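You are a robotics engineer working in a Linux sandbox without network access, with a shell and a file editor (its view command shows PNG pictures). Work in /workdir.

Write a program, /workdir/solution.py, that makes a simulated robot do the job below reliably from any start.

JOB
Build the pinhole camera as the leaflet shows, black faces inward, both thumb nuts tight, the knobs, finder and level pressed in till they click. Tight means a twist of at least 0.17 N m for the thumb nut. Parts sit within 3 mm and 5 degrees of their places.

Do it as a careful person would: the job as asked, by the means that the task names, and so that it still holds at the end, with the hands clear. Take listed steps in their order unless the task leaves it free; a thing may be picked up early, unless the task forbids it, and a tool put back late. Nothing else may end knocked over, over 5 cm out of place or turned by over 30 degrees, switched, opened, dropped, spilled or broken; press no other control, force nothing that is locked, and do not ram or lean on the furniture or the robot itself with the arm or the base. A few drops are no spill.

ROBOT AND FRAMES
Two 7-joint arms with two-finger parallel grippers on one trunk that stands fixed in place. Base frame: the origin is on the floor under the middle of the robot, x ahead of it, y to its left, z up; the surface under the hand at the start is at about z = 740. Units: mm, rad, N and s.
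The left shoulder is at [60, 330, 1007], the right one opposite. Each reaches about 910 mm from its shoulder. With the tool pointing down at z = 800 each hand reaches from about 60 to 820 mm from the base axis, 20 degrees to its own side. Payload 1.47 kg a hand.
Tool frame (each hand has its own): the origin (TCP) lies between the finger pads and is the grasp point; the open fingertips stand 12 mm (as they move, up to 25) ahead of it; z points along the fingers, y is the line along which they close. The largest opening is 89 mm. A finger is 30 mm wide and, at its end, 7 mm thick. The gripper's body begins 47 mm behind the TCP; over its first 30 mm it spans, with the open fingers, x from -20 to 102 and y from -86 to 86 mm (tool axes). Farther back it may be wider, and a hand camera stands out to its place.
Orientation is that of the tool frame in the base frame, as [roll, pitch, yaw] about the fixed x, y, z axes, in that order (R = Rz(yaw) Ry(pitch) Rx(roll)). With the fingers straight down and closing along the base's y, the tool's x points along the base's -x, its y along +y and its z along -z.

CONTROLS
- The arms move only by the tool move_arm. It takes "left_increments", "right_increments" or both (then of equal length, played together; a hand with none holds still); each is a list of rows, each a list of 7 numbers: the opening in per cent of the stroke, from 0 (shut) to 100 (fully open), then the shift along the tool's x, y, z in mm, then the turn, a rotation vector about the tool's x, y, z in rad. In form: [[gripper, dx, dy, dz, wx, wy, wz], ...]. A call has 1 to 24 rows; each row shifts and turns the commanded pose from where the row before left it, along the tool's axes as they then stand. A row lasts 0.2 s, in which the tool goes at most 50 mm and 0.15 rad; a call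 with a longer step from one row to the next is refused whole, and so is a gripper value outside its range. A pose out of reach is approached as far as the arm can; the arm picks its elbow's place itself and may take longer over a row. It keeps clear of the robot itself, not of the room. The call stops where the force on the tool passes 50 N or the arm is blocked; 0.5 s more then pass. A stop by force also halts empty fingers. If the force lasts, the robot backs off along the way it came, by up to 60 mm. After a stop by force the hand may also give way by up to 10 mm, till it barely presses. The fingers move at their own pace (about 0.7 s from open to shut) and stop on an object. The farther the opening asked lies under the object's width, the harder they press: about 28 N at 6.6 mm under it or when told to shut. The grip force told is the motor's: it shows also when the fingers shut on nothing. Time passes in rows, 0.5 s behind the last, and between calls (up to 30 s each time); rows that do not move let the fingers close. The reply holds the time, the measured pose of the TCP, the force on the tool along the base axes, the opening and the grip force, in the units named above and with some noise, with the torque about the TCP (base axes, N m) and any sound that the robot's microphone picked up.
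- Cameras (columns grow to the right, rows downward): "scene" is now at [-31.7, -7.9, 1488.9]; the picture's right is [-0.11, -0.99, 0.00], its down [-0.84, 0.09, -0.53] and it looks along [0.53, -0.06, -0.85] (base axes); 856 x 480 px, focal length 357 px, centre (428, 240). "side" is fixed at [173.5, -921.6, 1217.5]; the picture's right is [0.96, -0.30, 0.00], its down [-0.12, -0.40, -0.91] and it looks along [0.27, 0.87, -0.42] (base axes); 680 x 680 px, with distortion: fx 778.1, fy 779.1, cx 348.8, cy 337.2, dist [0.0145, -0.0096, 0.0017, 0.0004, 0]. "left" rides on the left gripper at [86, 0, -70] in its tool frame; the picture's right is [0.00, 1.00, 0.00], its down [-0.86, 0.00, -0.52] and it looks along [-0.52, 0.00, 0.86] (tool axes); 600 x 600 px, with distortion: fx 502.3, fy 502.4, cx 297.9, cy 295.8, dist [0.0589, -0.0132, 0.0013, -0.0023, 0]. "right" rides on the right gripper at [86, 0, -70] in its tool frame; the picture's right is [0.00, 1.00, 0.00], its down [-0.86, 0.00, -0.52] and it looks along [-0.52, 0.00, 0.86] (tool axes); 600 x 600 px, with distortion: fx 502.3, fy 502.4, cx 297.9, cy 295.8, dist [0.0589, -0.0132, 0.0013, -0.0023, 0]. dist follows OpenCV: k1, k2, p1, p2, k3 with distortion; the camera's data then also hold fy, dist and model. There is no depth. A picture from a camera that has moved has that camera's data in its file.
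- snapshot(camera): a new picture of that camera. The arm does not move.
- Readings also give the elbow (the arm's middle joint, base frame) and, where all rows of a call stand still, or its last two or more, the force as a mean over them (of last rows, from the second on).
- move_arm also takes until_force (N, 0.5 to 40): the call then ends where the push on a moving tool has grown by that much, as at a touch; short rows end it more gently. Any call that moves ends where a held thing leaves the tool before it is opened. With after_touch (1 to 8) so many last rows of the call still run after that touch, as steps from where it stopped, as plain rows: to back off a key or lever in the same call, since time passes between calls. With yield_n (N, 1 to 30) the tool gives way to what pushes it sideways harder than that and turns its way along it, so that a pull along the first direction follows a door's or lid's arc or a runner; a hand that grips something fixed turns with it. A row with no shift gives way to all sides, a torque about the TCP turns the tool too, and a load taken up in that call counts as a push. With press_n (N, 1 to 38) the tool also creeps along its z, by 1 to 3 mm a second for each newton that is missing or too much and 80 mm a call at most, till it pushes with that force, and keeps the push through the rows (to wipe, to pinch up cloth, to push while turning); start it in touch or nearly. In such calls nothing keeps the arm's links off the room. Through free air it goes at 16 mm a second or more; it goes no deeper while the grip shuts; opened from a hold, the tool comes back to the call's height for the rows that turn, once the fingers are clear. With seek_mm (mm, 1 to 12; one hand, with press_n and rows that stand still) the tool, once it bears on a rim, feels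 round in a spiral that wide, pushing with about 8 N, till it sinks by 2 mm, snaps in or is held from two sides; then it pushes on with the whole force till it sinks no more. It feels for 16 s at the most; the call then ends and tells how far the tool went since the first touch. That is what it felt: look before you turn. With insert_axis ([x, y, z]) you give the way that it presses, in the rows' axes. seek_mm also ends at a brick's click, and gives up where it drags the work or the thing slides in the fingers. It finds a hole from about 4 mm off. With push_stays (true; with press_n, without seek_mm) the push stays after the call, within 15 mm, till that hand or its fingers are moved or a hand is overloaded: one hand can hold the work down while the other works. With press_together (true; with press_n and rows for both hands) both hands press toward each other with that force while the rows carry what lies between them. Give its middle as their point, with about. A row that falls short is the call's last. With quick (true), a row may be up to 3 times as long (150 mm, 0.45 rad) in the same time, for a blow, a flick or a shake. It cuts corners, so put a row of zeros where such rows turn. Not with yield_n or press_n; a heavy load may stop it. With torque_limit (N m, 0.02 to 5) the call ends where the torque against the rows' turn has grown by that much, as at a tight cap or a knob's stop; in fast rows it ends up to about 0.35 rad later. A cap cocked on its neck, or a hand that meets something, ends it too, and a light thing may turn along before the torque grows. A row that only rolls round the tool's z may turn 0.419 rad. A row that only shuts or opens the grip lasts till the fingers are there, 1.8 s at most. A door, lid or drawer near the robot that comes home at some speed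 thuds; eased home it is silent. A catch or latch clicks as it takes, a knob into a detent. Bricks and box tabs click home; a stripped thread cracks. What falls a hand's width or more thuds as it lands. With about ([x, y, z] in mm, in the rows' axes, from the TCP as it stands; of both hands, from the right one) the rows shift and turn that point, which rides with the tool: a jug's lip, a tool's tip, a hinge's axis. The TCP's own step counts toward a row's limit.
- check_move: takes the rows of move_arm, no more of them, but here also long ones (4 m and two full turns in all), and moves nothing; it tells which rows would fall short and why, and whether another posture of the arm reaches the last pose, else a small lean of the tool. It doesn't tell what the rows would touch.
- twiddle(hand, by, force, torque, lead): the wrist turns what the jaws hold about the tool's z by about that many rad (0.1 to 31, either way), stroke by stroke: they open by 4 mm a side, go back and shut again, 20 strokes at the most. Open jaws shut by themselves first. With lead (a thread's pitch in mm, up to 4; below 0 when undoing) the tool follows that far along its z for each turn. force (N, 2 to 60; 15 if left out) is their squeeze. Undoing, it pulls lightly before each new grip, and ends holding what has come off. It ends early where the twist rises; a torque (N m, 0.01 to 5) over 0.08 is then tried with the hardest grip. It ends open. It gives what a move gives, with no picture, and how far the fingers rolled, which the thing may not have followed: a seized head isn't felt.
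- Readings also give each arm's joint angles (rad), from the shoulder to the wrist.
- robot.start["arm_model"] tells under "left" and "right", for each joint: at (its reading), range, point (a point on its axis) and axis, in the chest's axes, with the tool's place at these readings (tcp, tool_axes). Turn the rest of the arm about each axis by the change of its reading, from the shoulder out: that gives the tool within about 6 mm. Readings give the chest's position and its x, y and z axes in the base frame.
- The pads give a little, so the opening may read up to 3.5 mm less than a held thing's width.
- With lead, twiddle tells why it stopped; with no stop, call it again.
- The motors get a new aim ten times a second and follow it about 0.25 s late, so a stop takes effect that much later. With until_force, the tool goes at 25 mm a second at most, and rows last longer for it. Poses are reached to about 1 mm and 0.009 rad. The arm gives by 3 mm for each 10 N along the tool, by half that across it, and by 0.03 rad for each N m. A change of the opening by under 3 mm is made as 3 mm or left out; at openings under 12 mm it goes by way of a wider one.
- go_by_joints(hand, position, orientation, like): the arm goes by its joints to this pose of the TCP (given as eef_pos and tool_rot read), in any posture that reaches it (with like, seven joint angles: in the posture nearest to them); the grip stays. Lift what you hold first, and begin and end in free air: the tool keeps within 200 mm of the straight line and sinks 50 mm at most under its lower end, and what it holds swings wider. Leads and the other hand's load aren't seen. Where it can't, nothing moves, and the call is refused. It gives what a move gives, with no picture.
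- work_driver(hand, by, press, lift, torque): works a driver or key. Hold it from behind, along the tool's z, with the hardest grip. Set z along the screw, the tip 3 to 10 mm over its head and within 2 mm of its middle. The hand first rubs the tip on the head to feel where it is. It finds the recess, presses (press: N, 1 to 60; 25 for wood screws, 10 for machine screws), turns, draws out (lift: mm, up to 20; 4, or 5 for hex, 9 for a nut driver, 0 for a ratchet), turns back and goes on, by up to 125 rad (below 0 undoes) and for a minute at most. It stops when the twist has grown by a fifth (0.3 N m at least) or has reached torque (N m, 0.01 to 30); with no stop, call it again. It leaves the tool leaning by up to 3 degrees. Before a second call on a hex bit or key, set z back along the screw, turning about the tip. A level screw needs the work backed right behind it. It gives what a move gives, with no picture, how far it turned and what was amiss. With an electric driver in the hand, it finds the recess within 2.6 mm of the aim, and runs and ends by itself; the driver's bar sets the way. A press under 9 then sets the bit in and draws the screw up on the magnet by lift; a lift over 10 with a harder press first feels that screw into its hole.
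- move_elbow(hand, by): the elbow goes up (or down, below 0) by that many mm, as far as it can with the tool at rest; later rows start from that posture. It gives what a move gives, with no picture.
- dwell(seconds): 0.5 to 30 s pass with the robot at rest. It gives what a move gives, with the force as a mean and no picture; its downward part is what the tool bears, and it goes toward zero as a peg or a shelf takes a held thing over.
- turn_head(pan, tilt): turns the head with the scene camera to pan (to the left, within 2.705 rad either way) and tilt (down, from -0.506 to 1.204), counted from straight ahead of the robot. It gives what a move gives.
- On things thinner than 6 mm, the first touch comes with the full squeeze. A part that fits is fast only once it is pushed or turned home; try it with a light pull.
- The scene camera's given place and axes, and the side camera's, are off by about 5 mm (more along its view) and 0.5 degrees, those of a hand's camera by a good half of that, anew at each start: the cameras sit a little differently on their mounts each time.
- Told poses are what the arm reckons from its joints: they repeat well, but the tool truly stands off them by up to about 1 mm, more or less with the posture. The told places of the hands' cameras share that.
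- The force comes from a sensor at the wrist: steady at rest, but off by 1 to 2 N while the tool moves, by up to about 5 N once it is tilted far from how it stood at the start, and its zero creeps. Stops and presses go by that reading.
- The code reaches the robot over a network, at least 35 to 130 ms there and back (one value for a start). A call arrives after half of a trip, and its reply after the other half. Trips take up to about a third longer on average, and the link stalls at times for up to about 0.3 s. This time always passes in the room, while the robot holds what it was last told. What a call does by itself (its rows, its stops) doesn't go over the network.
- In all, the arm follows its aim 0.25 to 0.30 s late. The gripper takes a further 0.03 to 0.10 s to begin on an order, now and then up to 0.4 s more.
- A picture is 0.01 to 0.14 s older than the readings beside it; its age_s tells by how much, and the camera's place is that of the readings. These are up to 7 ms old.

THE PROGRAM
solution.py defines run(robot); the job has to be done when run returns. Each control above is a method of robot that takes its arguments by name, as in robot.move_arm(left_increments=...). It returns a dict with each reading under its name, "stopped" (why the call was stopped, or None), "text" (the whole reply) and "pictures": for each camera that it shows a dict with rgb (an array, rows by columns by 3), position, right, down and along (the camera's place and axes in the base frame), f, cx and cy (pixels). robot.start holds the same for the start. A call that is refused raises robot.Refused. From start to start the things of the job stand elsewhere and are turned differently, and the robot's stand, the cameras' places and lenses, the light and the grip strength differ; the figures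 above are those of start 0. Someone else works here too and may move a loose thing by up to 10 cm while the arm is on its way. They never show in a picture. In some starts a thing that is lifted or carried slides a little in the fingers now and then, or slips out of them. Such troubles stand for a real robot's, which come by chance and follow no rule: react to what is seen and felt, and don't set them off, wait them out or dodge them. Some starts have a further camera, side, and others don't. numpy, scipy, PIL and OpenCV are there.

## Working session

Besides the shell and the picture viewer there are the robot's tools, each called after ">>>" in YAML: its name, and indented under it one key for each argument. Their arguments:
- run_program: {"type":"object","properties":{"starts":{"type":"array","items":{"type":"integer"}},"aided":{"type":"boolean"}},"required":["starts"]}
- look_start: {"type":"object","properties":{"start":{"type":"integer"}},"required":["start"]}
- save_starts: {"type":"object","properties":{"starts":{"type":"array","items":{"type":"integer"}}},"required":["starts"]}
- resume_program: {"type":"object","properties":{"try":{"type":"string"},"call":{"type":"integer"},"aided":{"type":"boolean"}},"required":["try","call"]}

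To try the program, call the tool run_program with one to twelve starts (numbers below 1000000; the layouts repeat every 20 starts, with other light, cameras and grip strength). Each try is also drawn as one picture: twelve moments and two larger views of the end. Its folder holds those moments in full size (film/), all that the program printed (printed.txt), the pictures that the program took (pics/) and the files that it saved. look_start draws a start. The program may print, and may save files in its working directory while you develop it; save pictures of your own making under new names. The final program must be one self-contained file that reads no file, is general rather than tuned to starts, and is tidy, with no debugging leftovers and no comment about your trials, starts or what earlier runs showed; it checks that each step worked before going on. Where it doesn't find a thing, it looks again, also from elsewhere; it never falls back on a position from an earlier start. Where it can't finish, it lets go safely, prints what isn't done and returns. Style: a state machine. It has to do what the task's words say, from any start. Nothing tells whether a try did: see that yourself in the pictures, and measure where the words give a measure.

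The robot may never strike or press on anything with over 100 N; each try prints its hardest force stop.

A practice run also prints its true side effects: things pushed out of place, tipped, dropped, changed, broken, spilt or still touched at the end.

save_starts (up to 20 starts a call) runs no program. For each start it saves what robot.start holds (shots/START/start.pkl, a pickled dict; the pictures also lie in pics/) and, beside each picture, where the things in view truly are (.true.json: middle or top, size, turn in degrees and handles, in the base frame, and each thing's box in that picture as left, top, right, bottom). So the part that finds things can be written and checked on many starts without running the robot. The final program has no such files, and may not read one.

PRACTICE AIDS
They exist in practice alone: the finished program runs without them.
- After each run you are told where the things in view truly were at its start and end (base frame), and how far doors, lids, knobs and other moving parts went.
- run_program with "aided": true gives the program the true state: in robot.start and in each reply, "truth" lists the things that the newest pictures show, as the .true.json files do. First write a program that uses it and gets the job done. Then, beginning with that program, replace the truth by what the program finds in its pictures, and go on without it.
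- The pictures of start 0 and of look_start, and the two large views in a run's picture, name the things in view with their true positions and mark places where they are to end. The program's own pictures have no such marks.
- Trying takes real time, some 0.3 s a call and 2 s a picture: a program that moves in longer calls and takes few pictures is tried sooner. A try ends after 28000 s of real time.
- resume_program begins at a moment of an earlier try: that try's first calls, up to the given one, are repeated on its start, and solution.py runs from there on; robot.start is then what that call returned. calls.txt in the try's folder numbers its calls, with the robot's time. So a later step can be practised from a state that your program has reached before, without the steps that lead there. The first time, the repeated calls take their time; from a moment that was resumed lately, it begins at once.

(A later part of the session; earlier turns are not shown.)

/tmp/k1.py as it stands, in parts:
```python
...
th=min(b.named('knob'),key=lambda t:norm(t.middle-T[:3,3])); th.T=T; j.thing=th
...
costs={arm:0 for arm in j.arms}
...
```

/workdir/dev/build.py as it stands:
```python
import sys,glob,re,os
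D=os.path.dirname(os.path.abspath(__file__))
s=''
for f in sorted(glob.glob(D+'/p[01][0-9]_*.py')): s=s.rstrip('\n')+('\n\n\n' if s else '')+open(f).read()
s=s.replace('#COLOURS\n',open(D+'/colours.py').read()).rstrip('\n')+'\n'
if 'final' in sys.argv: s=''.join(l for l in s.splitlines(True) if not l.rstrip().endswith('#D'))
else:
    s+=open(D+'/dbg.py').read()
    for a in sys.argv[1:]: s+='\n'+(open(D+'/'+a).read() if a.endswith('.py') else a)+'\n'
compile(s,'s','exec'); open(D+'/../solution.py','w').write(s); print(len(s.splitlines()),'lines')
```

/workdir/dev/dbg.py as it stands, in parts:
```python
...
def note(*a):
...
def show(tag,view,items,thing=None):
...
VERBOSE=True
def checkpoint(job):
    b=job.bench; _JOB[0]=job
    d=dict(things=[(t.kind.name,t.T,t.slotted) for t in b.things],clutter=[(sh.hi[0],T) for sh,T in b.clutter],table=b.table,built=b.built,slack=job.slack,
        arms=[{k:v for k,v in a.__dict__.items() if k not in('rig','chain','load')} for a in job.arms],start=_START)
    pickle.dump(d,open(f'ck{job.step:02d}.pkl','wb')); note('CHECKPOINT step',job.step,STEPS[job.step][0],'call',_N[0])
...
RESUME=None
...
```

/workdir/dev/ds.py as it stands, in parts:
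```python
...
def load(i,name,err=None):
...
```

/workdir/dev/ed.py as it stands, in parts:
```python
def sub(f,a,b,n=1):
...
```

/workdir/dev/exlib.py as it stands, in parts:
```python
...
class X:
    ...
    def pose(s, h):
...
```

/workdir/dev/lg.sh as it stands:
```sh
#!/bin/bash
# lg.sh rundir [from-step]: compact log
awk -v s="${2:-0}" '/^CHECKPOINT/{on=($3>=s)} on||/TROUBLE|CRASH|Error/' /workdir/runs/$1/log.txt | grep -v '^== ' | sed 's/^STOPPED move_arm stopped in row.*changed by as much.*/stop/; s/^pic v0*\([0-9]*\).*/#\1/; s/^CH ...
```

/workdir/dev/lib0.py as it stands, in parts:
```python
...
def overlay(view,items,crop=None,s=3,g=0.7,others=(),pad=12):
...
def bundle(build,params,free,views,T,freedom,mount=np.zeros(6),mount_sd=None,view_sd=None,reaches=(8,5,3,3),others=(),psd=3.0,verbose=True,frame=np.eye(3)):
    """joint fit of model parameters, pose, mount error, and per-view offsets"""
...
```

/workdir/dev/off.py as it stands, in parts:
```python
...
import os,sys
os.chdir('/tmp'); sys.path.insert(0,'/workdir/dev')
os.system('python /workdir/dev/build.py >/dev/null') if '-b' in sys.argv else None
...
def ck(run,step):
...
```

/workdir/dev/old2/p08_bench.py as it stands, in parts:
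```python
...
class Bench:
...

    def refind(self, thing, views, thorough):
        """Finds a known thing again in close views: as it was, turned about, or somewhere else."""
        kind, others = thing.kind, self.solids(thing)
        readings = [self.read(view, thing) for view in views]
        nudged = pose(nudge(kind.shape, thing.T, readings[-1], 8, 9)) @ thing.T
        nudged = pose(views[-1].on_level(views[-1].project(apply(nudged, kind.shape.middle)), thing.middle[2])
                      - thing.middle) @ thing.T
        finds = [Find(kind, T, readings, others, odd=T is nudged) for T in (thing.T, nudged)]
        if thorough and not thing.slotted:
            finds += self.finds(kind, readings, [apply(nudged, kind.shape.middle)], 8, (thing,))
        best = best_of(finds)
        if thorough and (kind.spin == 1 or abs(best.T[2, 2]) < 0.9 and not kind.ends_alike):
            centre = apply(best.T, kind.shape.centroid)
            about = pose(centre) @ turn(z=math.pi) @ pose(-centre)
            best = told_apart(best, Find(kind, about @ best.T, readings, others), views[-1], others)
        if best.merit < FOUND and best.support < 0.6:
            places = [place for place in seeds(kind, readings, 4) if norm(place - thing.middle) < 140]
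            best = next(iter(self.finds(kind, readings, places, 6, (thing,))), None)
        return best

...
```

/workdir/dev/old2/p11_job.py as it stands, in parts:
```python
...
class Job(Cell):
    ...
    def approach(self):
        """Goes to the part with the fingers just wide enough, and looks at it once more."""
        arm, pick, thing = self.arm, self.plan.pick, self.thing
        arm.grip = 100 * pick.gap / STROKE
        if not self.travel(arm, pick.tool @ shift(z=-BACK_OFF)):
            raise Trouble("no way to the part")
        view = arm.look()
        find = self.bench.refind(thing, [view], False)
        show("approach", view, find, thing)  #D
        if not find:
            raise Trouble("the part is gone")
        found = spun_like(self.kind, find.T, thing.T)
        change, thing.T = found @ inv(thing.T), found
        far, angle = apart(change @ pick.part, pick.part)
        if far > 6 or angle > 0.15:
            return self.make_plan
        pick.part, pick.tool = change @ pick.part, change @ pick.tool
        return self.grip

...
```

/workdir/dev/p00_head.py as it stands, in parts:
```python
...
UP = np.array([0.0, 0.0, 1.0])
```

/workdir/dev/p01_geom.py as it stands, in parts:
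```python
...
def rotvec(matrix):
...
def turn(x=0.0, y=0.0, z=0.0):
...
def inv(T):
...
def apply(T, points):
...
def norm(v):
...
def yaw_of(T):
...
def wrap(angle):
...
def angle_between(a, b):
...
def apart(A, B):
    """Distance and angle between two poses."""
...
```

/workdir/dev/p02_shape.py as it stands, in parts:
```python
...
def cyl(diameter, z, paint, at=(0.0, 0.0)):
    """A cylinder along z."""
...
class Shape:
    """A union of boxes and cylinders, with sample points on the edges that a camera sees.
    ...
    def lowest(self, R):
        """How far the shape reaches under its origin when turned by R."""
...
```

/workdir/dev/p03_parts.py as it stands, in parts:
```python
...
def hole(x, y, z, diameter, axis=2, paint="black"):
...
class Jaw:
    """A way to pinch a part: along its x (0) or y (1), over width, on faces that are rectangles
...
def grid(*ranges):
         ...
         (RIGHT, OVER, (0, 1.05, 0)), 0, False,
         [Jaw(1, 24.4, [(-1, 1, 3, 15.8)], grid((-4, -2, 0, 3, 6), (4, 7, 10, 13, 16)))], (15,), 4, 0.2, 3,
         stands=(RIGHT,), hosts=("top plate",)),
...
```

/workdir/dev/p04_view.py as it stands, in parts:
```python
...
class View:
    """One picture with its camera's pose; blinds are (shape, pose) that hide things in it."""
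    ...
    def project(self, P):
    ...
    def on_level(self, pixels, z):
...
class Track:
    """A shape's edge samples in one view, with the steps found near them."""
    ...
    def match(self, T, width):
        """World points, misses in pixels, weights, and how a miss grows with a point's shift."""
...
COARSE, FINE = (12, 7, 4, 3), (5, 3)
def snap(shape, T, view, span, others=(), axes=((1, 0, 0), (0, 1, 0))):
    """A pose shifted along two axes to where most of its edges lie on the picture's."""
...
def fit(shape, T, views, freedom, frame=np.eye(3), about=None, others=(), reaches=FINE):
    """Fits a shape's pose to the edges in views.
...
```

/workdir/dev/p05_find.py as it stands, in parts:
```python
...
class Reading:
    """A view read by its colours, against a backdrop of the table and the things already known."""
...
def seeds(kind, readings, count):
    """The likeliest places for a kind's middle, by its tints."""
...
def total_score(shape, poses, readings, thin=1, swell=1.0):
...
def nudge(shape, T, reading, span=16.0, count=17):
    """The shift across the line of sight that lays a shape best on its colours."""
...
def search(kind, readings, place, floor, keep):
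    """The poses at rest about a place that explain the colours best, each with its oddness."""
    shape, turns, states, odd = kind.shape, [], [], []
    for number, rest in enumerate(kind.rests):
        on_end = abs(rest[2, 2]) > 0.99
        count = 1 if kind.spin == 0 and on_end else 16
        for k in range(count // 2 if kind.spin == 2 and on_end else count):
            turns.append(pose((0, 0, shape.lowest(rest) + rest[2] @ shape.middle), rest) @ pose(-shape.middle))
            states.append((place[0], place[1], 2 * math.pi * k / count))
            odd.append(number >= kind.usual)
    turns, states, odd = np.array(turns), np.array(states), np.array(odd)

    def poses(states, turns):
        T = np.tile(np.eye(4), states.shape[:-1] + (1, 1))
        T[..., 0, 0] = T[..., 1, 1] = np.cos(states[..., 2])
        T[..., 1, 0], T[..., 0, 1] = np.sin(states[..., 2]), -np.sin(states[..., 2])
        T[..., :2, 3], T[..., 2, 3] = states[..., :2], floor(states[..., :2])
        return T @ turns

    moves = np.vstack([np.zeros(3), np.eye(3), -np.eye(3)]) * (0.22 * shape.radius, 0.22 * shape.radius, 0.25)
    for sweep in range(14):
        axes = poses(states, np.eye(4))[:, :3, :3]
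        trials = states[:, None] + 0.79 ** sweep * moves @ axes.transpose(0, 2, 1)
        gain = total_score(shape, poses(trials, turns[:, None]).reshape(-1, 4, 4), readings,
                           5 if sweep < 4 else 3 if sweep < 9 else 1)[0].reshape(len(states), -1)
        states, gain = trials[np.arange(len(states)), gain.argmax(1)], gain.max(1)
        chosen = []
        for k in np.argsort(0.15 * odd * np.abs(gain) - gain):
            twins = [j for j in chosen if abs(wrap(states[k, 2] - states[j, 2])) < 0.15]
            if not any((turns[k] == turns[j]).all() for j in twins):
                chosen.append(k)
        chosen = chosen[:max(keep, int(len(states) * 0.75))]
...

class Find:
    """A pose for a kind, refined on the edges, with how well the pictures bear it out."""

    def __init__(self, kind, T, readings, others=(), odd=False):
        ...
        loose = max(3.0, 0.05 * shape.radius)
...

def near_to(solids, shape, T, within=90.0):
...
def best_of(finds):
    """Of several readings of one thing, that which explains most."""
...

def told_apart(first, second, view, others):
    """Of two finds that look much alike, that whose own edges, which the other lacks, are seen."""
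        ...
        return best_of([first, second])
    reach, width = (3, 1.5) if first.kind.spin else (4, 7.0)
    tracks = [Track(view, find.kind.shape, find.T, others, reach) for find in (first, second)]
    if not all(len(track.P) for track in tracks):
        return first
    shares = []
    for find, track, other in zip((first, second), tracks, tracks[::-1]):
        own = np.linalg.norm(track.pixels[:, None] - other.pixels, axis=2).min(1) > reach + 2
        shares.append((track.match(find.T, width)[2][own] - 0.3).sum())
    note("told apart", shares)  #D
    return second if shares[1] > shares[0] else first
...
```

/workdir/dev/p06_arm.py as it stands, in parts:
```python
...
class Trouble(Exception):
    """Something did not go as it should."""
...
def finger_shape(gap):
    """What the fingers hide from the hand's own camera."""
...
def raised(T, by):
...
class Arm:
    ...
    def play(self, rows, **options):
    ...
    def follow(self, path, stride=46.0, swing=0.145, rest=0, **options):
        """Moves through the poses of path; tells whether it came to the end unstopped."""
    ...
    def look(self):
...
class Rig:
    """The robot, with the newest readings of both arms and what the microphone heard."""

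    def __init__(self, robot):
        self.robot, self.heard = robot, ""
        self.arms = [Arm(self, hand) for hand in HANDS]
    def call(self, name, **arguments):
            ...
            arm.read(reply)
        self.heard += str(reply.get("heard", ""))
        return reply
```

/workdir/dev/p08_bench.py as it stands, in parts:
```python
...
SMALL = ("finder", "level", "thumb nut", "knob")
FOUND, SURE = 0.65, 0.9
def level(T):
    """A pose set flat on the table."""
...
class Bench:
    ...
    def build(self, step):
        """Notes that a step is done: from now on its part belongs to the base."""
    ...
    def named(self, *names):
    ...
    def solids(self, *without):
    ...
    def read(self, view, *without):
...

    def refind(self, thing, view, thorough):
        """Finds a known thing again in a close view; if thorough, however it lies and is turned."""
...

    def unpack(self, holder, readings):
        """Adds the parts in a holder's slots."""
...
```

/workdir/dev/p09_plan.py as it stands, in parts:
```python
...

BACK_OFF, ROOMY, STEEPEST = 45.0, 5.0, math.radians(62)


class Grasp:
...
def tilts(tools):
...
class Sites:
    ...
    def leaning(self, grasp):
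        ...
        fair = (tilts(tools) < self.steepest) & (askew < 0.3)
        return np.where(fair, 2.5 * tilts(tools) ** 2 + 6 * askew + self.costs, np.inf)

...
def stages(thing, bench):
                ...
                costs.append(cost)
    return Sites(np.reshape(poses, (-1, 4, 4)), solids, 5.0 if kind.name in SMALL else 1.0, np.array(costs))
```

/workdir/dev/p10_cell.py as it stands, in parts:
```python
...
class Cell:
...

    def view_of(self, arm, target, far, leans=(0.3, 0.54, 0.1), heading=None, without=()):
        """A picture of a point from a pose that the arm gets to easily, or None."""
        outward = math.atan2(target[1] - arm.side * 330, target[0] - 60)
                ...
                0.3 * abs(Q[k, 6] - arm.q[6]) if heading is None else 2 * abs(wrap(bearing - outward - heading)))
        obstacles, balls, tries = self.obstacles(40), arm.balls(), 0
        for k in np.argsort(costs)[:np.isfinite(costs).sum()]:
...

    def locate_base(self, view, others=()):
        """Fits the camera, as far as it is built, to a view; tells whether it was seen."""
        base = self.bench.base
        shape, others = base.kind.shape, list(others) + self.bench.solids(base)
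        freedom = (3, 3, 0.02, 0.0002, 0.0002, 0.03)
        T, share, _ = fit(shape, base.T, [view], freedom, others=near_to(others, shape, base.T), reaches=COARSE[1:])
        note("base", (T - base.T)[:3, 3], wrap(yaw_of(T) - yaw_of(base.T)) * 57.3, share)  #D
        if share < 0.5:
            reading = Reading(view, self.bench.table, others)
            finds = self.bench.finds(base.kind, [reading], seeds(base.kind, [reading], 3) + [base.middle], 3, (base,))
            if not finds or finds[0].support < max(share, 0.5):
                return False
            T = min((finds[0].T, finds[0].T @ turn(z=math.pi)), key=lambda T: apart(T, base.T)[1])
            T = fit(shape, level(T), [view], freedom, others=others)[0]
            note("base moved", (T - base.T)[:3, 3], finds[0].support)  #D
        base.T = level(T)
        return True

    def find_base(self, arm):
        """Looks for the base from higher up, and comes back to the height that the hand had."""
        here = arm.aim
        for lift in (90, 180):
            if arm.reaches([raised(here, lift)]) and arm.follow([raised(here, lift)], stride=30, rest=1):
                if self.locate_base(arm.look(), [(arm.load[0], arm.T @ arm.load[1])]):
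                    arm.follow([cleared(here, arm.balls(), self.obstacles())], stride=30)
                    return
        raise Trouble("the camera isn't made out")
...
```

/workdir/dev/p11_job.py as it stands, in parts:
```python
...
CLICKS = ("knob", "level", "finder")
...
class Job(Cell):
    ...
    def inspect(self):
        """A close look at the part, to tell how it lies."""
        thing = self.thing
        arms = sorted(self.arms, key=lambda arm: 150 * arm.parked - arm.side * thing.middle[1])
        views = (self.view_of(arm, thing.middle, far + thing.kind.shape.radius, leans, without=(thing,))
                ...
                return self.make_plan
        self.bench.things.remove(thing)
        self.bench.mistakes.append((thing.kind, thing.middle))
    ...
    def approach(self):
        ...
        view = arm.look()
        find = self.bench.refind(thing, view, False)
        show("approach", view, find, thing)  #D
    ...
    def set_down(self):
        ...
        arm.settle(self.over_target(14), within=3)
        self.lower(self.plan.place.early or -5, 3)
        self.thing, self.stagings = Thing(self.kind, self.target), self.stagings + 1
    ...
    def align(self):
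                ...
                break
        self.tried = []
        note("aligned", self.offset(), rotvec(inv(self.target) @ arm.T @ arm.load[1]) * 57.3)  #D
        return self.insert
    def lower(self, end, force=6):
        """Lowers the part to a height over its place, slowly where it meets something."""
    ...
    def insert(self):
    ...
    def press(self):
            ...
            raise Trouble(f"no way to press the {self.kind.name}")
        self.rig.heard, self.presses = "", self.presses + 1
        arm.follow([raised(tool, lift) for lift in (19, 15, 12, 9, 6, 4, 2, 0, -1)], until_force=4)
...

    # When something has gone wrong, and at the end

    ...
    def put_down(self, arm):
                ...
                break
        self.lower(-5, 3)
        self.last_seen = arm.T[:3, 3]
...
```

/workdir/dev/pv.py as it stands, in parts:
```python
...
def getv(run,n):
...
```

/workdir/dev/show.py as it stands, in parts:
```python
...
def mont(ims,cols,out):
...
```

View /workdir/v/a.png

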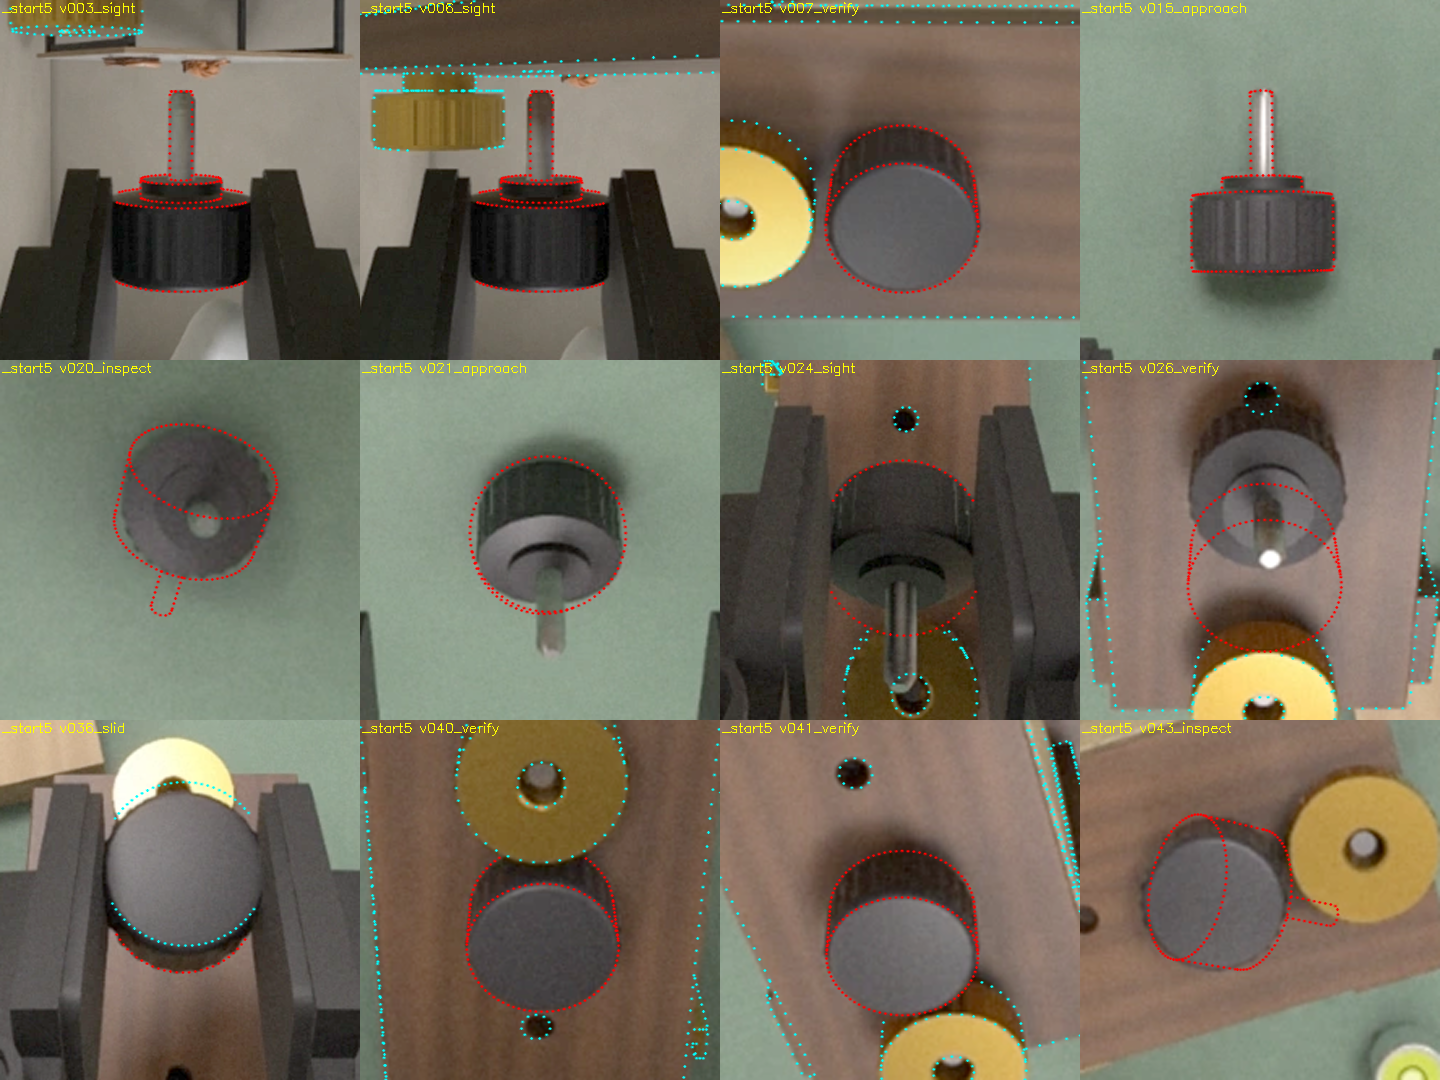

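```bash
cd /workdir/dev; export OMP_NUM_THREADS=1; cat > /tmp/e.py <<'E'
import sys; sys.path.insert(0,'/workdir/dev')
from ed import sub
sub('p03_parts.py','''         [Jaw(1, 24.4, [(-1, 1, 3, 15.8)], grid((-4, -2, 0, 3, 6), (4, 7, 10, 13, 16)))], (15,), 4, 0.2, 3,''','''         [Jaw(1, 24.4, [(-1, 1, 3, 15.8)], grid((-4, -2, 0, 3), (4, 7, 10, 13, 16))),
          Jaw(1, 4, [(-1, 1, -15, 0)], grid((-2, 0, 2), (-13, -11, -9, -7)))], (15,), 4, 0.2, 3,''')
a=open('p05_find.py').read(); i=a.index('    shape, turns, states, odd = kind.shape'); j=a.index('    def poses(states')
a=a[:i]+'''    shape, turns, states, rests = kind.shape, [], [], []
    for number, rest in enumerate(kind.rests):
        on_end = abs(rest[2, 2]) > 0.99
        count = 1 if kind.spin == 0 and on_end else 16
        turns.append(pose((0, 0, shape.lowest(rest) + rest[2] @ shape.middle), rest) @ pose(-shape.middle))
        for k in range(count // 2 if kind.spin == 2 and on_end else count):
            states.append((place[0], place[1], 2 * math.pi * k / count))
            rests.append(number)
    turns, states, rests = np.array(turns), np.array(states), np.array(rests)

'''+a[j:]
i=a.index('        gain = total_score(shape, poses(trials'); j=a.index('class Find:')
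a=a[:i]+'''        gain = total_score(shape, poses(trials, turns[rests, None]).reshape(-1, 4, 4), readings,
                           5 if sweep < 4 else 3 if sweep < 9 else 1)[0].reshape(len(states), -1)
        states, gain = trials[np.arange(len(states)), gain.argmax(1)], gain.max(1)
        firsts, others = [], []
        for k in np.argsort(0.15 * (rests >= kind.usual) * np.abs(gain) - gain):
            kin = [j for j in firsts + others if rests[j] == rests[k]]
            if all(abs(wrap(states[k, 2] - states[j, 2])) > 0.15 for j in kin):
                (firsts if len(kin) < keep // 5 else others).append(k)
        chosen = (firsts + others)[:max(keep, int(len(states) * 0.75))]
        states, rests = states[chosen], rests[chosen]
    return list(zip(poses(states, turns[rests]), rests >= kind.usual))[:keep]


'''+a[j:]
open('p05_find.py','w').write(a)
a=open('p08_bench.py').read(); i=a.index('    def refind'); j=a.index('    def unpack')
open('p08_bench.py','w').write(a[:i]+'''    def refind(self, thing, views, thorough):
        """Finds a known thing again in close views; if thorough, however it lies and is turned."""
        kind, shape, others, view = thing.kind, thing.kind.shape, self.solids(thing), views[0]
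        readings, near = [self.read(each, thing) for each in views], near_to(others, shape, thing.T)
        middle = thing.middle + nudge(shape, thing.T, readings[0], 8, 9)
        middle = view.on_level(view.project(middle), thing.middle[2])
        finds = [Find(kind, T, readings, others) for T in (thing.T, snap(shape, thing.T, view, 10, near))]
        finds.append(Find(kind, pose(middle - thing.middle) @ thing.T, readings, others, odd=True))
        if thorough and not thing.slotted:
            finds += self.finds(kind, readings, [middle], 10, (thing,))
        best = best_of(finds)
        if thorough and (kind.spin == 1 or abs(best.T[2, 2]) < 0.9 and not kind.ends_alike):
            centre = apply(best.T, shape.centroid)
            about = snap(shape, pose(centre) @ turn(z=math.pi) @ pose(-centre) @ best.T, view, 6, near)
            best = told_apart(best, Find(kind, about, readings, others), views, near)
        self.doubt = best  #D
        return best if best.merit > SURE or best.support > (0.38 if thing.slotted else 0.7) else None

'''+a[j:])
a=open('p05_find.py').read(); i=a.index('    reach, width = (3, 1.5)'); j=a.index('    note("told apart"')
a=a[:i]+'''    reach, width = (3, 1.5) if first.kind.spin else (4, 7.0)
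    finds, shares = (first, second), [0.0, 0.0]
    for view in views:
        tracks = [Track(view, find.kind.shape, find.T, others, reach) for find in finds]
        for k in (0, 1) if all(len(track.P) for track in tracks) else ():
            own = np.linalg.norm(tracks[k].pixels[:, None] - tracks[1 - k].pixels, axis=2).min(1) > reach + 2
            shares[k] += (tracks[k].match(finds[k].T, width)[2][own] - 0.3).sum()
'''+a[j:]
open('p05_find.py','w').write(a.replace('def told_apart(first, second, view, others)','def told_apart(first, second, views, others)'))
sub('p09_plan.py','''        return np.where(fair, 2.5 * tilts(tools) ** 2 + 6 * askew + self.costs, np.inf)''','''        flat = np.maximum(tilts(tools @ GAZE) - 0.8, 0) * (self.fall is not None)
        return np.where(fair, 2.5 * tilts(tools) ** 2 + 4 * flat ** 2 + 6 * askew + self.costs, np.inf)''')
sub('p09_plan.py','math.radians(62)\n','math.radians(62)\nGAZE = turn(y=-0.545)\n')
sub('p09_plan.py','solids, 5.0 if kind.name in SMALL else 1.0, np','solids, 5.0 if kind.name in ("level", "thumb nut") else 1.0, np')
sub('p10_cell.py','''heading=None, without=()):
        """A picture of a point from a pose that the arm gets to easily, or None."""''','''heading=None, without=(), unlike=()):
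        """A picture of a point from a pose that the arm gets to easily, or None. The line of sight
        may be hidden by the things without, and is to differ from those of the views unlike."""''')
sub('p10_cell.py','''        obstacles, balls, tries = self''','''            costs[k] += sum(8 * max(0.0, 0.9 - angle_between((tools[k] @ arm.mount)[:3, 3] - target, view.eye - target))
                            for view in unlike)
        obstacles, balls, tries = self''')
a=open('p10_cell.py').read(); i=a.index('    def locate_base'); j=a.index('    def find_base')
open('p10_cell.py','w').write(a[:i]+'''    def locate_base(self, view, others=()):
        """Fits the camera, as far as it is built, to a view; tells whether it was seen."""
        base = self.bench.base
        shape, others = base.kind.shape, list(others) + self.bench.solids(base)

        def fitted(T, loose):
            freedom = (loose, loose, 0.02, 0.0002, 0.0002, 0.01 * loose)
            return fit(shape, level(T), [view], freedom, others=near_to(others, shape, T), reaches=COARSE[1:])[:2]

        T, share = fitted(base.T, 1.2)
        note("base", (T - base.T)[:3, 3], wrap(yaw_of(T) - yaw_of(base.T)) * 57.3, share)  #D
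        if share < 0.55:
            starts = [snap(shape, base.T @ turn(z=yaw), view, 12, others) for yaw in (0, -0.05, 0.05)]
            if share < 0.4:
                reading = Reading(view, self.bench.table, others)
                finds = self.bench.finds(base.kind, [reading], seeds(base.kind, [reading], 3) + [base.middle], 3, (base,))
                starts += [min((find.T, find.T @ turn(z=math.pi)), key=lambda T: apart(T, base.T)[1]) for find in finds[:2]]
            moved, better = max((fitted(start, 4.0) for start in starts), key=lambda result: result[1])
            note("base moved?", (moved - base.T)[:3, 3], better)  #D
            if better > max(share + 0.1, 0.5):
                T, share = moved, better
        if share > 0.35:
            base.T = level(T)
        return share > 0.35

'''+a[j:])
a=open('p11_job.py').read(); i=a.index('        thing = self.thing\n        arms = sorted'); j=a.index('        self.bench.things.remove(thing)')
a=a[:i]+'''        thing, views, find = self.thing, [], None
        arms = sorted(self.arms, key=lambda arm: 150 * arm.parked - arm.side * thing.middle[1])
        for leans in ((0.4, 0.6, 0.15), (0.6, 0.8, 0.3)):
            looks = (self.view_of(arm, thing.middle, 190 + thing.kind.shape.radius, leans, None, (thing,), views)
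                     for arm in arms)
            views = views + list(itertools.islice(filter(None, looks), 1))
            if views:
                find = self.bench.refind(thing, views, True)
                show("inspect", views[-1], find, thing)  #D
            if find and find.merit > 1.4 and find.support > 0.68:
                break
        if find:
            thing.T = find.T
            return self.make_plan
'''+a[j:]
i=a.index('        self.rig.heard, self.presses'); j=a.index('    # When something has gone')
a=a[:i]+'''        self.presses += 1
        arm.follow([raised(tool, lift) for lift in (19, 15, 12, 9, 6, 4, 2, 0, -1)], until_force=4)
        note("touch", arm.T[2, 3] - tool[2, 3])  #D
        if arm.T[2, 3] - tool[2, 3] < 8:
            arm.play([[0.0] * 7] * 8, press_n=18 + 10 * self.presses if self.kind.name in CLICKS else 8)
        note("pressed", arm.T[2, 3] - tool[2, 3], arm.force)  #D
        arm.follow([raised(tool, 25)], stride=10)
        arm.grip = 60
        arm.follow([raised(tool, 55)], rest=1)
        return self.verify

    def verify(self):
        """Looks whether the part sits on its seat, if need be from a second side."""
        bench, shape, view = self.bench, self.kind.shape, self.arm.look()
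        clicked = self.kind.name not in CLICKS or self.rig.heard != ""
        for second in (False, True):
            if second:
                top = self.target[:3, 3] + shape.hi[2] * UP
                view = self.view_of(self.arm, top, 190, (0.6, 0.4), None, (bench.base,), [view]) or view
            self.locate_base(view, [(shape, self.target)])
            seat = bench.base.T @ self.seat
            T, share, count = fit(shape, seat, [view], (0.5, 0.5, 2, 0.005, 0.005, 0.01), about=seat[:3, 3],
                                  others=[bench.base.solid], reaches=COARSE[1:])
            note("verify", (inv(seat) @ T)[:3, 3], rotvec(inv(seat) @ T) * 57.3, share, count)  #D
            show("verify", view, [(shape, T), bench.base.solid])  #D
            if share > 0.42 and apart(seat, T)[0] < 2.7 and (clicked or self.presses > 1):
                bench.build(self.step)
                self.slack += [self.step] * (self.kind.name == "thumb nut")
                return self.choose
        if self.presses < 1 + (self.kind.name in CLICKS) and self.kind.name != "thumb nut":
            return self.press
        self.last_seen = seat[:3, 3]
        raise Trouble(f"the {self.kind.name} isn't seen on its seat")

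'''+a[j:]
a=a.replace('refind(thing, view, False)','refind(thing, [view], False)').replace('''        self.tried = []
        note("aligned"''','''        self.tried, self.rig.heard = [], ""
        note("aligned"''').replace('self.lower(self.plan.place.early or -5, 3)','self.lower(-5, 3)')
open('p11_job.py','w').write(a)
sub('p06_arm.py','''        self.heard += str(reply.get("heard", ""))''','''        self.clicked |= any(sound in str(reply.get("heard")) for sound in ("snap", "click"))''')
sub('p06_arm.py','self.robot, self.heard = robot, ""','self.robot, self.clicked = robot, False')
sub('p06_arm.py','and what the microphone heard','and whether a click has been heard')
sub('p11_job.py','self.tried, self.rig.heard = [], ""','self.tried, self.rig.clicked = [], False')
sub('p11_job.py','self.rig.heard != ""','self.rig.clicked')
sub('dbg.py','def checkpoint(job):\n','def checkpoint(job):\n    if _N[0]==0 and RESUME: return\n')
E
python /tmp/e.py; python build.py; cat > /tmp/k4.py <<'E'
import sys; sys.path.insert(0,'/workdir/dev')
from off import *
def gv(run,n):
    import glob
    d,items=pickle.load(open(glob.glob(f'/workdir/runs/{run}/v{n:03d}_*')[0],'rb')); d.pop('_tones',0)
    v=View.__new__(View); v.__dict__.update(d); v.rgb=cv2.imdecode(d['rgb'],1)[...,::-1].copy(); v.blinds=[(finger_shape(round(d['gap'])),v.tool)]
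    return v,items[0][1]
j=ck('020_start5',15); b=j.bench; th=b.named('knob')[0]
v,T=gv('020_start5',20); v2,_=gv('020_start5',21); th.T=gv('020_start5',19)[1]; th.T=T
for vs in ([v],[v,v2]):
    t=time.time(); f=b.refind(th,vs,True); print(f.T[2,2],f.merit,f.support,time.time()-t)
E
python /tmp/k4.py; python /tmp/k1.py | tail -13 | cut -c1-150
```

```text
2468 lines
-0.9999982777645249 1.4217204711677818 0.5011413208301063 0.33440661430358887
-0.9999842713349448 1.3559285384154016 0.494532772846204 0.4692072868347168
Counter({(135, False, False): 179, (150, False, False): 167, (120, False, False): 134, (120, False, True): 76, (135, False, True): 32, (150, True, Fal
right 7.1696424693756295 [ 380.2  -160.35  752.2 ] [-0.5   0.87  0.  ] 30.13411139385873 60.004419683565054 0.1327500343322754
   (np.float64(8.739425479429858), np.float64(30.002209841782527), np.float64(60.00441968356504))
right 7.239204945063312 [ 380.2  -160.35  752.2 ] [-0.5   0.87  0.  ] 30.13411139385873 60.004419683565054 0.9335482120513916
   (np.float64(8.739425479429858), np.float64(30.002209841782527), np.float64(60.00441968356504))
right 7.416186538233983 [380.2  119.65 752.2 ] [-0.5   0.87  0.  ] 45.1351991225813 45.00331476267378 1.3624491691589355
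   (np.float64(11.983197426977869), np.float64(30.002209841782527), np.float64(60.00441968356504))
right 7.555448537653845 [380.2  119.65 752.2 ] [-0.5   0.87  0.  ] 45.1351991225813 45.00331476267378 1.9387805461883545
   (np.float64(11.983197426977869), np.float64(30.002209841782527), np.float64(60.00441968356504))
right 7.821185905463397 [380.2  119.65 752.2 ] [-0.5   0.87  0.  ] 45.1351991225813 45.00331476267378 2.153399705886841
   (np.float64(11.983197426977869), np.float64(30.002209841782527), np.float64(60.00441968356504))
right 7.848406127441393 [380.2  119.65 752.2 ] [-0.5   0.87  0.  ] 45.1351991225813 45.00331476267378 2.37253999710083
   (np.float64(11.983197426977869), np.float64(30.002209841782527), np.float64(60.00441968356504))
```

```bash
cd /workdir/dev; python build.py "RESUME='/workdir/runs/018_start5/ck14.pkl'"
```

```text
2470 lines
```

>>> resume_program:
  try: "018_start5"
  call: 460

```text
start 5: the program ran to its end; ended at 1215 s after 235 calls; force stops 0; side effects: none; picture: runs/021_start5/film.png
truly, at the start (base frame, mm): camera base middle [426.0, 107.0, 790.0], turned -100.0 degrees; end block middle [597.0, 249.0, 775.0], turned 34.0 degrees; light baffle middle [292.0, 460.0, 778.0], turned 7.0 degrees; film roller middle [455.0, -175.0, 790.0], turned -89.0 degrees; end block middle [534.0, 119.0, 775.0], turned -97.0 degrees; light baffle middle [301.0, 381.0, 778.0], turned 7.0 degrees; film roller middle [457.0, -235.0, 790.0], turned -89.0 degrees; film roll middle [612.0, 73.0, 772.0], turned 7.0 degrees; empty spool middle [314.0, 272.0, 794.0], turned -83.0 degrees; front panel middle [377.0, 425.0, 779.0], turned -83.0 degrees; window panel middle [451.0, 434.0, 779.0], turned -83.0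 degrees; pinhole plate middle [393.0, 281.0, 778.0], turned -83.0 degrees; sliding shutter middle [467.0, 290.0, 792.0], turned -83.0 degrees; top plate middle [597.0, -136.0, 772.0], turned -89.0 degrees; thumb nut middle [297.0, -149.0, 747.0], turned -148.0 degrees; thumb nut middle [319.0, -319.0, 747.0], turned 85.0 degrees
truly, at the end (base frame, mm): camera base middle [426.0, 110.0, 790.0], turned -102.0 degrees; end block middle [410.0, 32.0, 789.0], turned -102.0 degrees; end block middle [442.0, 189.0, 789.0], turned 78.0 degrees; front panel middle [402.0, 115.0, 789.0], turned -101.0 degrees; sliding shutter middle [467.0, 290.0, 792.0], turned -83.0 degrees; top plate middle [426.0, 110.0, 828.0], turned -102.0 degrees; thumb nut middle [443.0, 189.0, 839.0], turned -158.0 degrees; thumb nut middle [410.0, 32.0, 839.0], turned 109.0 degrees; winding knob middle [436.0, 162.0, 832.0], turned -52.0 degrees; winding knob middle [415.0, 58.0, 832.0], turned 63.0 degrees; frame finder middle [226.0, 22.0, 749.0], turned 88.0 degrees; bubble level middle [328.0, 56.0, 749.0], turned 46.0 degrees; panel holder middle [377.0, 375.0, 751.0], turned -83.0 degrees
inspect: the level isn't where it was seen
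inspect: the level isn't where it was seen
inspect: the level isn't where it was seen
search: no level is found
search: no level is found
inspect: the level isn't where it was seen
search: no level is found
Not done: level, finder, shutter
```

```bash
cd /workdir/dev; sed -i 's/on||\/TROUBLE/on||s==0||\/TROUBLE/' lg.sh; ./lg.sh 021_start5 0 200
```

```text
told apart (-0.32 18.94)|inspect knob moved [14.5 4.9 0.7] 177.72 zz -0.01 merit 1.52 0.95 0.58 -0.85|#1|inspect knob moved [15.3 4.5 3.0] 178.47 zz -0.02 merit 1.53 0.93 0.60 -0.82|#2|plan knob  right 8.24 tip [3.6 0.0 9.8] tilts 31.32 60.00 gap 40.40 early 4.00|approach knob moved [1.1 0.7 -0.7] 2.73 zz -0.00 merit 1.61 0.93 0.68 -0.75|#3|gap 24.10 24.40 [0.1 0.7 0.2]|load [-0.9 0.0 0.0] -0.01 0.66|loose [-0.5 0.1 1.9] -4.73 0.83|#4|load [-0.0 0.0 -0.0] 0.05 0.68|load [0.0 0.0 -0.0] 0.03 0.80|#5|SLID|base [1.1 0.4 0.0] 0.13 0.57|host [-0.0 0.1 0.0] -0.02 0.47|#6|load [0.0 0.0 0.0] -0.04 0.83|base [0.8 0.3 0.0] 0.53 0.74|host [-0.0 0.2 0.0] 0.20 0.72|#7|aligned [0.2 -0.1] [0.2 0.0 0.3]|lowered 4.08 [-0.1 -0.1] [-0.4 0.5 0.1]|stop|touch 1.57|SOUND heard snap|pressed 0.17 [-7.6 -11.0 28.2]|base [-0.3 0.8 -0.0] 0.19 0.60|verify [-0.6 -0.4 -2.0] [0.2 -0.2 0.0] 0.56 140|#8
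CK step 15 knob call 46|inspect knob moved [-0.8 0.4 1.7] 3.04 zz -0.00 merit 1.66 0.93 0.73 -0.97|#9|plan knob  left 7.83 tip [4.7 0.0 12.0] tilts 30.04 60.00 gap 40.40 early 2.00|approach knob moved [0.1 -1.3 -0.7] 3.73 zz 0.04 merit 1.58 0.86 0.72 -0.79|#10|gap 24.10 24.40 [-1.5 -0.2 0.0]|load [-0.6 -0.0 -0.0] -0.06 0.59|loose [0.9 0.1 3.6] -9.91 0.81|#11|load [-0.2 0.1 0.0] -0.00 0.47|load [-0.0 -0.0 0.0] -0.03 0.61|#12|SLID|base [-0.1 -0.6 0.0] 0.60 0.91|host [-0.1 -0.0 0.0] -0.03 0.96|#13|load [0.4 -0.2 0.1] 0.04 0.81|base [-0.2 -0.1 0.0] 0.10 0.81|host [-0.1 -0.0 0.0] -0.00 0.70|#14|aligned [0.3 0.5] [-0.1 0.0 -0.1]|stop|lowered 14.74 [0.8 0.2] [-0.3 0.1 1.6]|load [-0.0 -0.0 0.0] 0.02 0.80|loose [-0.4 -0.0 0.3] 0.24 0.81|base [-0.1 -0.3 0.0] 0.01 0.74|host [-0.1 -0.0 0.0] -0.00 0.68|#15|retry 1 missed [1.0 0.2] aim [0.0 0.0]|stop|lowered 15.22 [-0.1 -0.5] [0.0 -0.1 3.2]|retry 2 missed [-0.1 -0.5] aim [0.0 0.2]|stop|lowered 15.42 [-0.2 -0.3] [-0.1 -0.9 2.4]|retry 3 missed [-0.2 -0.3] aim [0.0 0.2]|stop|lowered 14.72 [-0.2 -0.7] [-0.5 -1.1 4.1]|retry 4 missed [-0.2 -0.7] aim [0.0 0.2]|stop|lowered 14.82 [-0.6 -0.1] [-0.1 -0.9 2.5]|load [-0.1 0.0 0.0] 0.02 0.81|loose [-0.3 0.0 0.3] 0.02 0.81|base [0.1 0.3 -0.0] 0.05 0.79|host [0.0 0.0 0.0] 0.00 0.59|#16|retry 5 missed [-0.9 0.1] aim [0.2 0.5]|stop|lowered 14.35 [0.8 -0.2] [-0.5 -0.2 2.5]|retry 6 missed [0.8 -0.2] aim [0.0 0.5]|stop|lowered 14.95 [0.4 0.0] [-0.3 -0.7 3.7]|retry 7 missed [0.4 0.0] aim [-0.2 0.5]|stop|lowered 13.45 [0.8 -0.5] [-0.4 0.5 2.2]|stop|touch 1.77|SOUND heard snap|pressed 0.37 [-9.1 8.1 28.0]|base [0.8 -0.3 0.0] -0.60 0.55|verify [-0.7 -0.5 -1.4] [-0.2 -0.3 -0.0] 0.59 125|#17
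CK step 16 level call 103|inspect level moved [1.0 0.5 -0.0] 0.98 zz 1.00 merit 1.00 0.39 0.61 -0.65|#18|inspect level NOT FOUND [2.2 -0.4 0.0] 1.91 zz 1.00 merit 0.66 0.21 0.46 -0.66|#19|TROUBLE inspect the level isn't where it was seen|base [0.1 -0.1 -0.0] -0.01 0.57|seek level [327.5 56.1 748.5] 1.00 0.94 0.66 0.66|#20|inspect level moved [-0.3 0.1 0.0] 11.55 zz 1.00 merit 1.08 0.48 0.60 -0.77|#21|inspect level NOT FOUND [-0.3 -0.2 0.0] 3.99 zz 1.00 merit 0.78 0.35 0.44 -0.59|#22|TROUBLE inspect the level isn't where it was seen|base [-0.2 -0.0 -0.0] -0.00 0.57|seek level [327.4 56.0 748.5] 1.00 0.70 0.75 0.65|#23|inspect level moved [-0.1 0.2 0.0] 12.50 zz 1.00 merit 1.05 0.46 0.59 -0.73|#24|inspect level NOT FOUND [0.1 0.0 0.0] 37.73 zz 1.00 merit 0.78 0.33 0.45 -0.65|#25|TROUBLE inspect the level isn't where it was seen|base [0.1 -0.4 -0.0] -0.09 0.57|#26|#27|#28|#29|#30|#31|#32|TROUBLE search no level is found|#33|#34|#35|#36|#37|#38|#39|TROUBLE search no level is found|#40|#41|seek level [708.4 200.7 749.1] -0.01 0.99 0.03 0.96|#42|told apart (0.00 0.00)|inspect level NOT FOUND [0.0 0.0 0.0] 0.00 zz -0.01 merit -0.00 -0.00 0.00 -0.60|#43|told apart (0.00 0.00)|inspect level NOT FOUND [3.1 -0.5 0.0] 0.00 zz -0.01 merit 0.39 0.40 0.00 -0.39|#44|TROUBLE inspect the level isn't where it was seen|#45|#46|#47|#48|#49|#50|#51|TROUBLE search no level is found|
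```

```bash
cd /workdir/dev; python pv.py 021_start5 4 5 7 8 11 12 14 16 17 18 19 22
```

```text
(no output)
```

View /workdir/v/a.png

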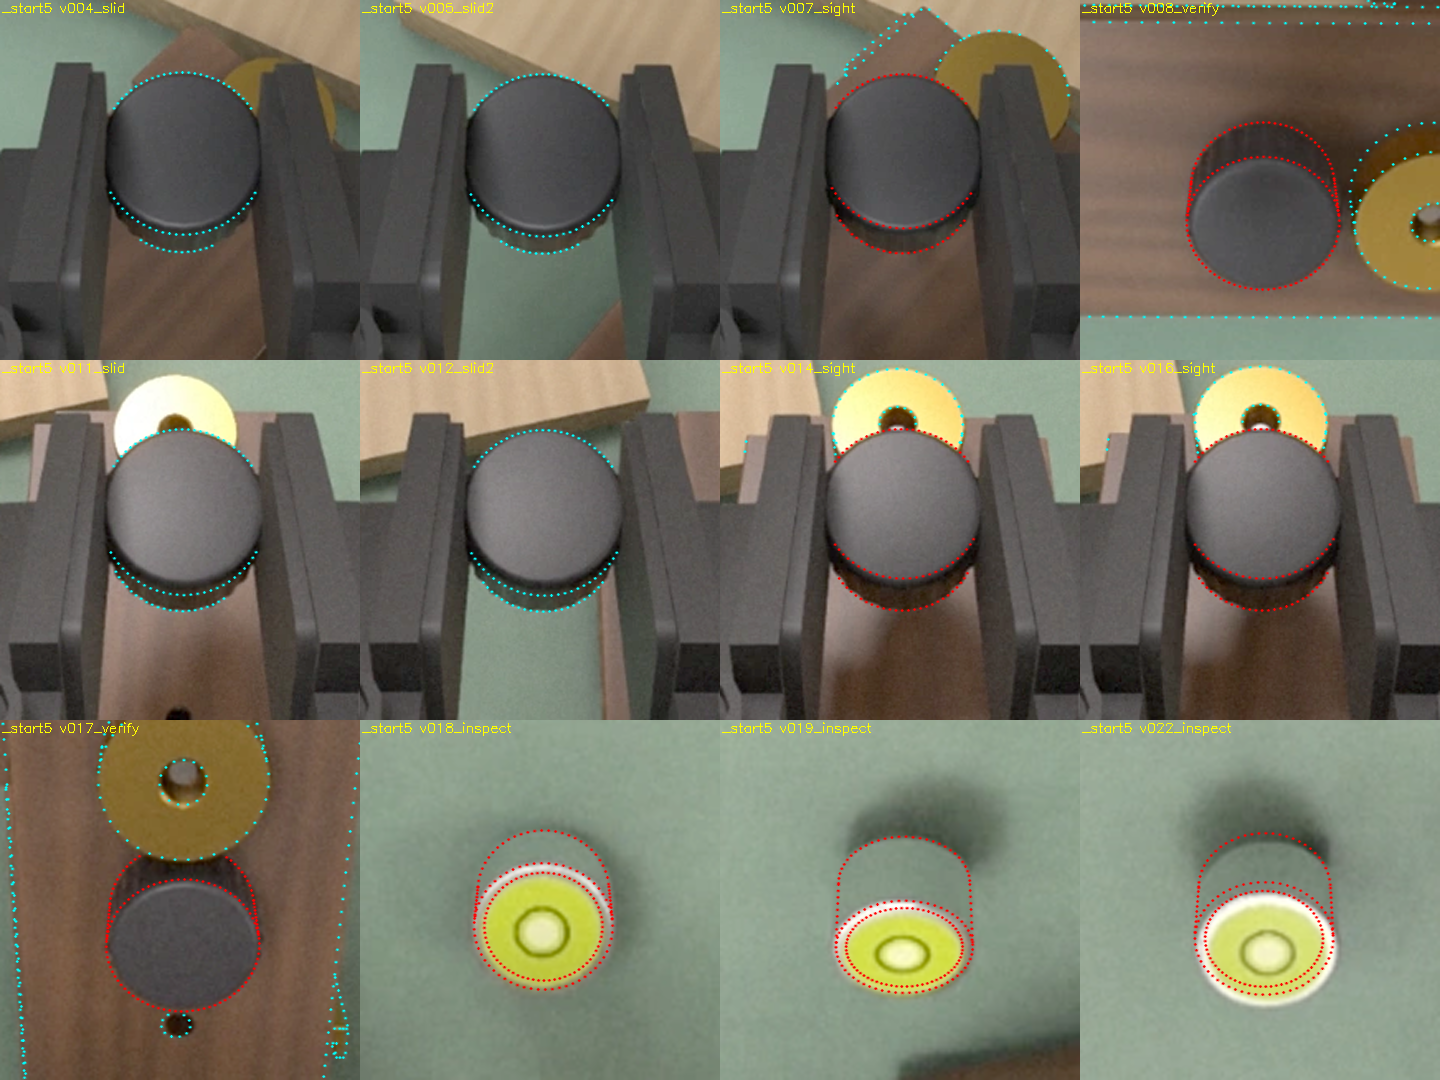

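```bash
cd /workdir/dev; export OMP_NUM_THREADS=1; sed -n 40,75p lib0.py; cat > /tmp/k5.py <<'E'
import sys; sys.path.insert(0,'/workdir/dev')
from pv import *
def run(build,params,free,ids,freedom):
    vs=[getv(r,n) for r,n in ids]; T=vs[0][1][0][1]; vs=[v[0] for v in vs]
    for v in vs: v.told=v.T.copy()
    return vs,bundle(build,params,free,vs,T,freedom,view_sd=np.array([.4,.4,.3,0,0,0]),psd=1.0,reaches=(6,4,3,3))
def lev(D,H,d,h,r,hr): return Shape([cyl(D,(0,H),'steel'),cyl(d,(H,h),'lime'),cyl(4,(-5,0),'steel')],[hole(0,0,hr,r,paint='lime')],step=1.2)
vs,out=run(lev,dict(D=18.2,H=12,d=15.5,h=13.2,r=7.2,hr=13.3),['D','H','d','h','r','hr'],[('021_start5',n) for n in (18,19,21,22,24,25)],(2,2,.01,0,0,0))
print(out[0]); sh=lev(**out[0]); T=out[1]; ims=[]
for v in vs[:4]:
    u=v.project(apply(T,sh.middle)).astype(int); r=40
    ims.append(overlay(v,[(sh,T)],(u[0]-r,u[1]-r,u[0]+r,u[1]+r),5))
mont(ims,4,'/workdir/v/a.png')
E
python /tmp/k5.py
```

```text
        for k,v in enumerate(views):
            tr=Track(v,sh,T,others,reach)
            if not len(tr.P): continue
            W,miss,w,g=tr.match(T,width)
            eye=apply(inv(T),v.eye); P=sh.edges(eye)[0]
            from scipy.spatial import cKDTree
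            J=np.zeros((len(W),len(sd)))
            for j,s2 in enumerate(shs):
                P2=s2.edges(eye)[0]; dd,ix=cKDTree(P2).query(tr.P)
                dP=(P2[ix]-tr.P)/1e-4; dP[dd>1e-2]=0
                J[:,j]=((dP@T[:3,:3].T)*g).sum(1)
            J[:,nf:nf+6]=np.hstack([g@frame,cross(W-about,g)@frame])
            R=v.T[:3,:3]
            J[:,nf+6:nf+12]=-np.hstack([g@R,cross(W-v.eye,g)@R])
            J[:,nf+12+6*k:nf+18+6*k]=-np.hstack([g,cross(W-about,g)])
            ww=w/(0.4*width)**2/3
            H+=(J.T*ww)@J; b+=J.T@(ww*miss); res.append((np.sqrt((w*miss**2).sum()/w.sum()),w.mean()))
        dx=-np.linalg.solve(H,b)
        for j,k in enumerate(free): params[k]+=dx[j]
        tot+=dx[nf:nf+6]; m+=dx[nf+6:nf+12]; vo+=dx[nf+12:].reshape(nv,6)
        T=twist(tot,frame,about)@T0; setv()
    if verbose:
        C=np.sqrt(np.diag(np.linalg.inv(H)))
        print(', '.join(f'{k}={params[k]:.2f}' for j,k in enumerate(free)))
        print('pose',T[:3,3],np.degrees(rotvec(T)),'mount',m[:3],np.degrees(m[3:]),'rms,q',np.mean(res,0))
    return params,T,m,vo
import inspect
def defaults(f): return {k:v.default for k,v in inspect.signature(f).parameters.items()}
def M6(m): return pose(m[:3],rot(m[3:]))
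def yawp(p,deg): return pose(p,rot((0,0,math.radians(deg))))
VS=[.5,.5,.5,.0007,.0007,.0007]
D=17.77, H=12.08, d=15.83, h=13.52, r=7.75, hr=13.65
pose [327.88  55.42 745.  ] [0.03 0.   7.77] mount [-0. -0. -0.] [0. 0. 0.] rms,q [0.47 0.55]
{'D': np.float64(17.77373534041385), 'H': np.float64(12.075588424475708), 'd': np.float64(15.832689156137405), 'h': np.float64(13.524941305051591), 'r': np.float64(7.745164718522811), 'hr': np.float64(13.646918042333018)}
```

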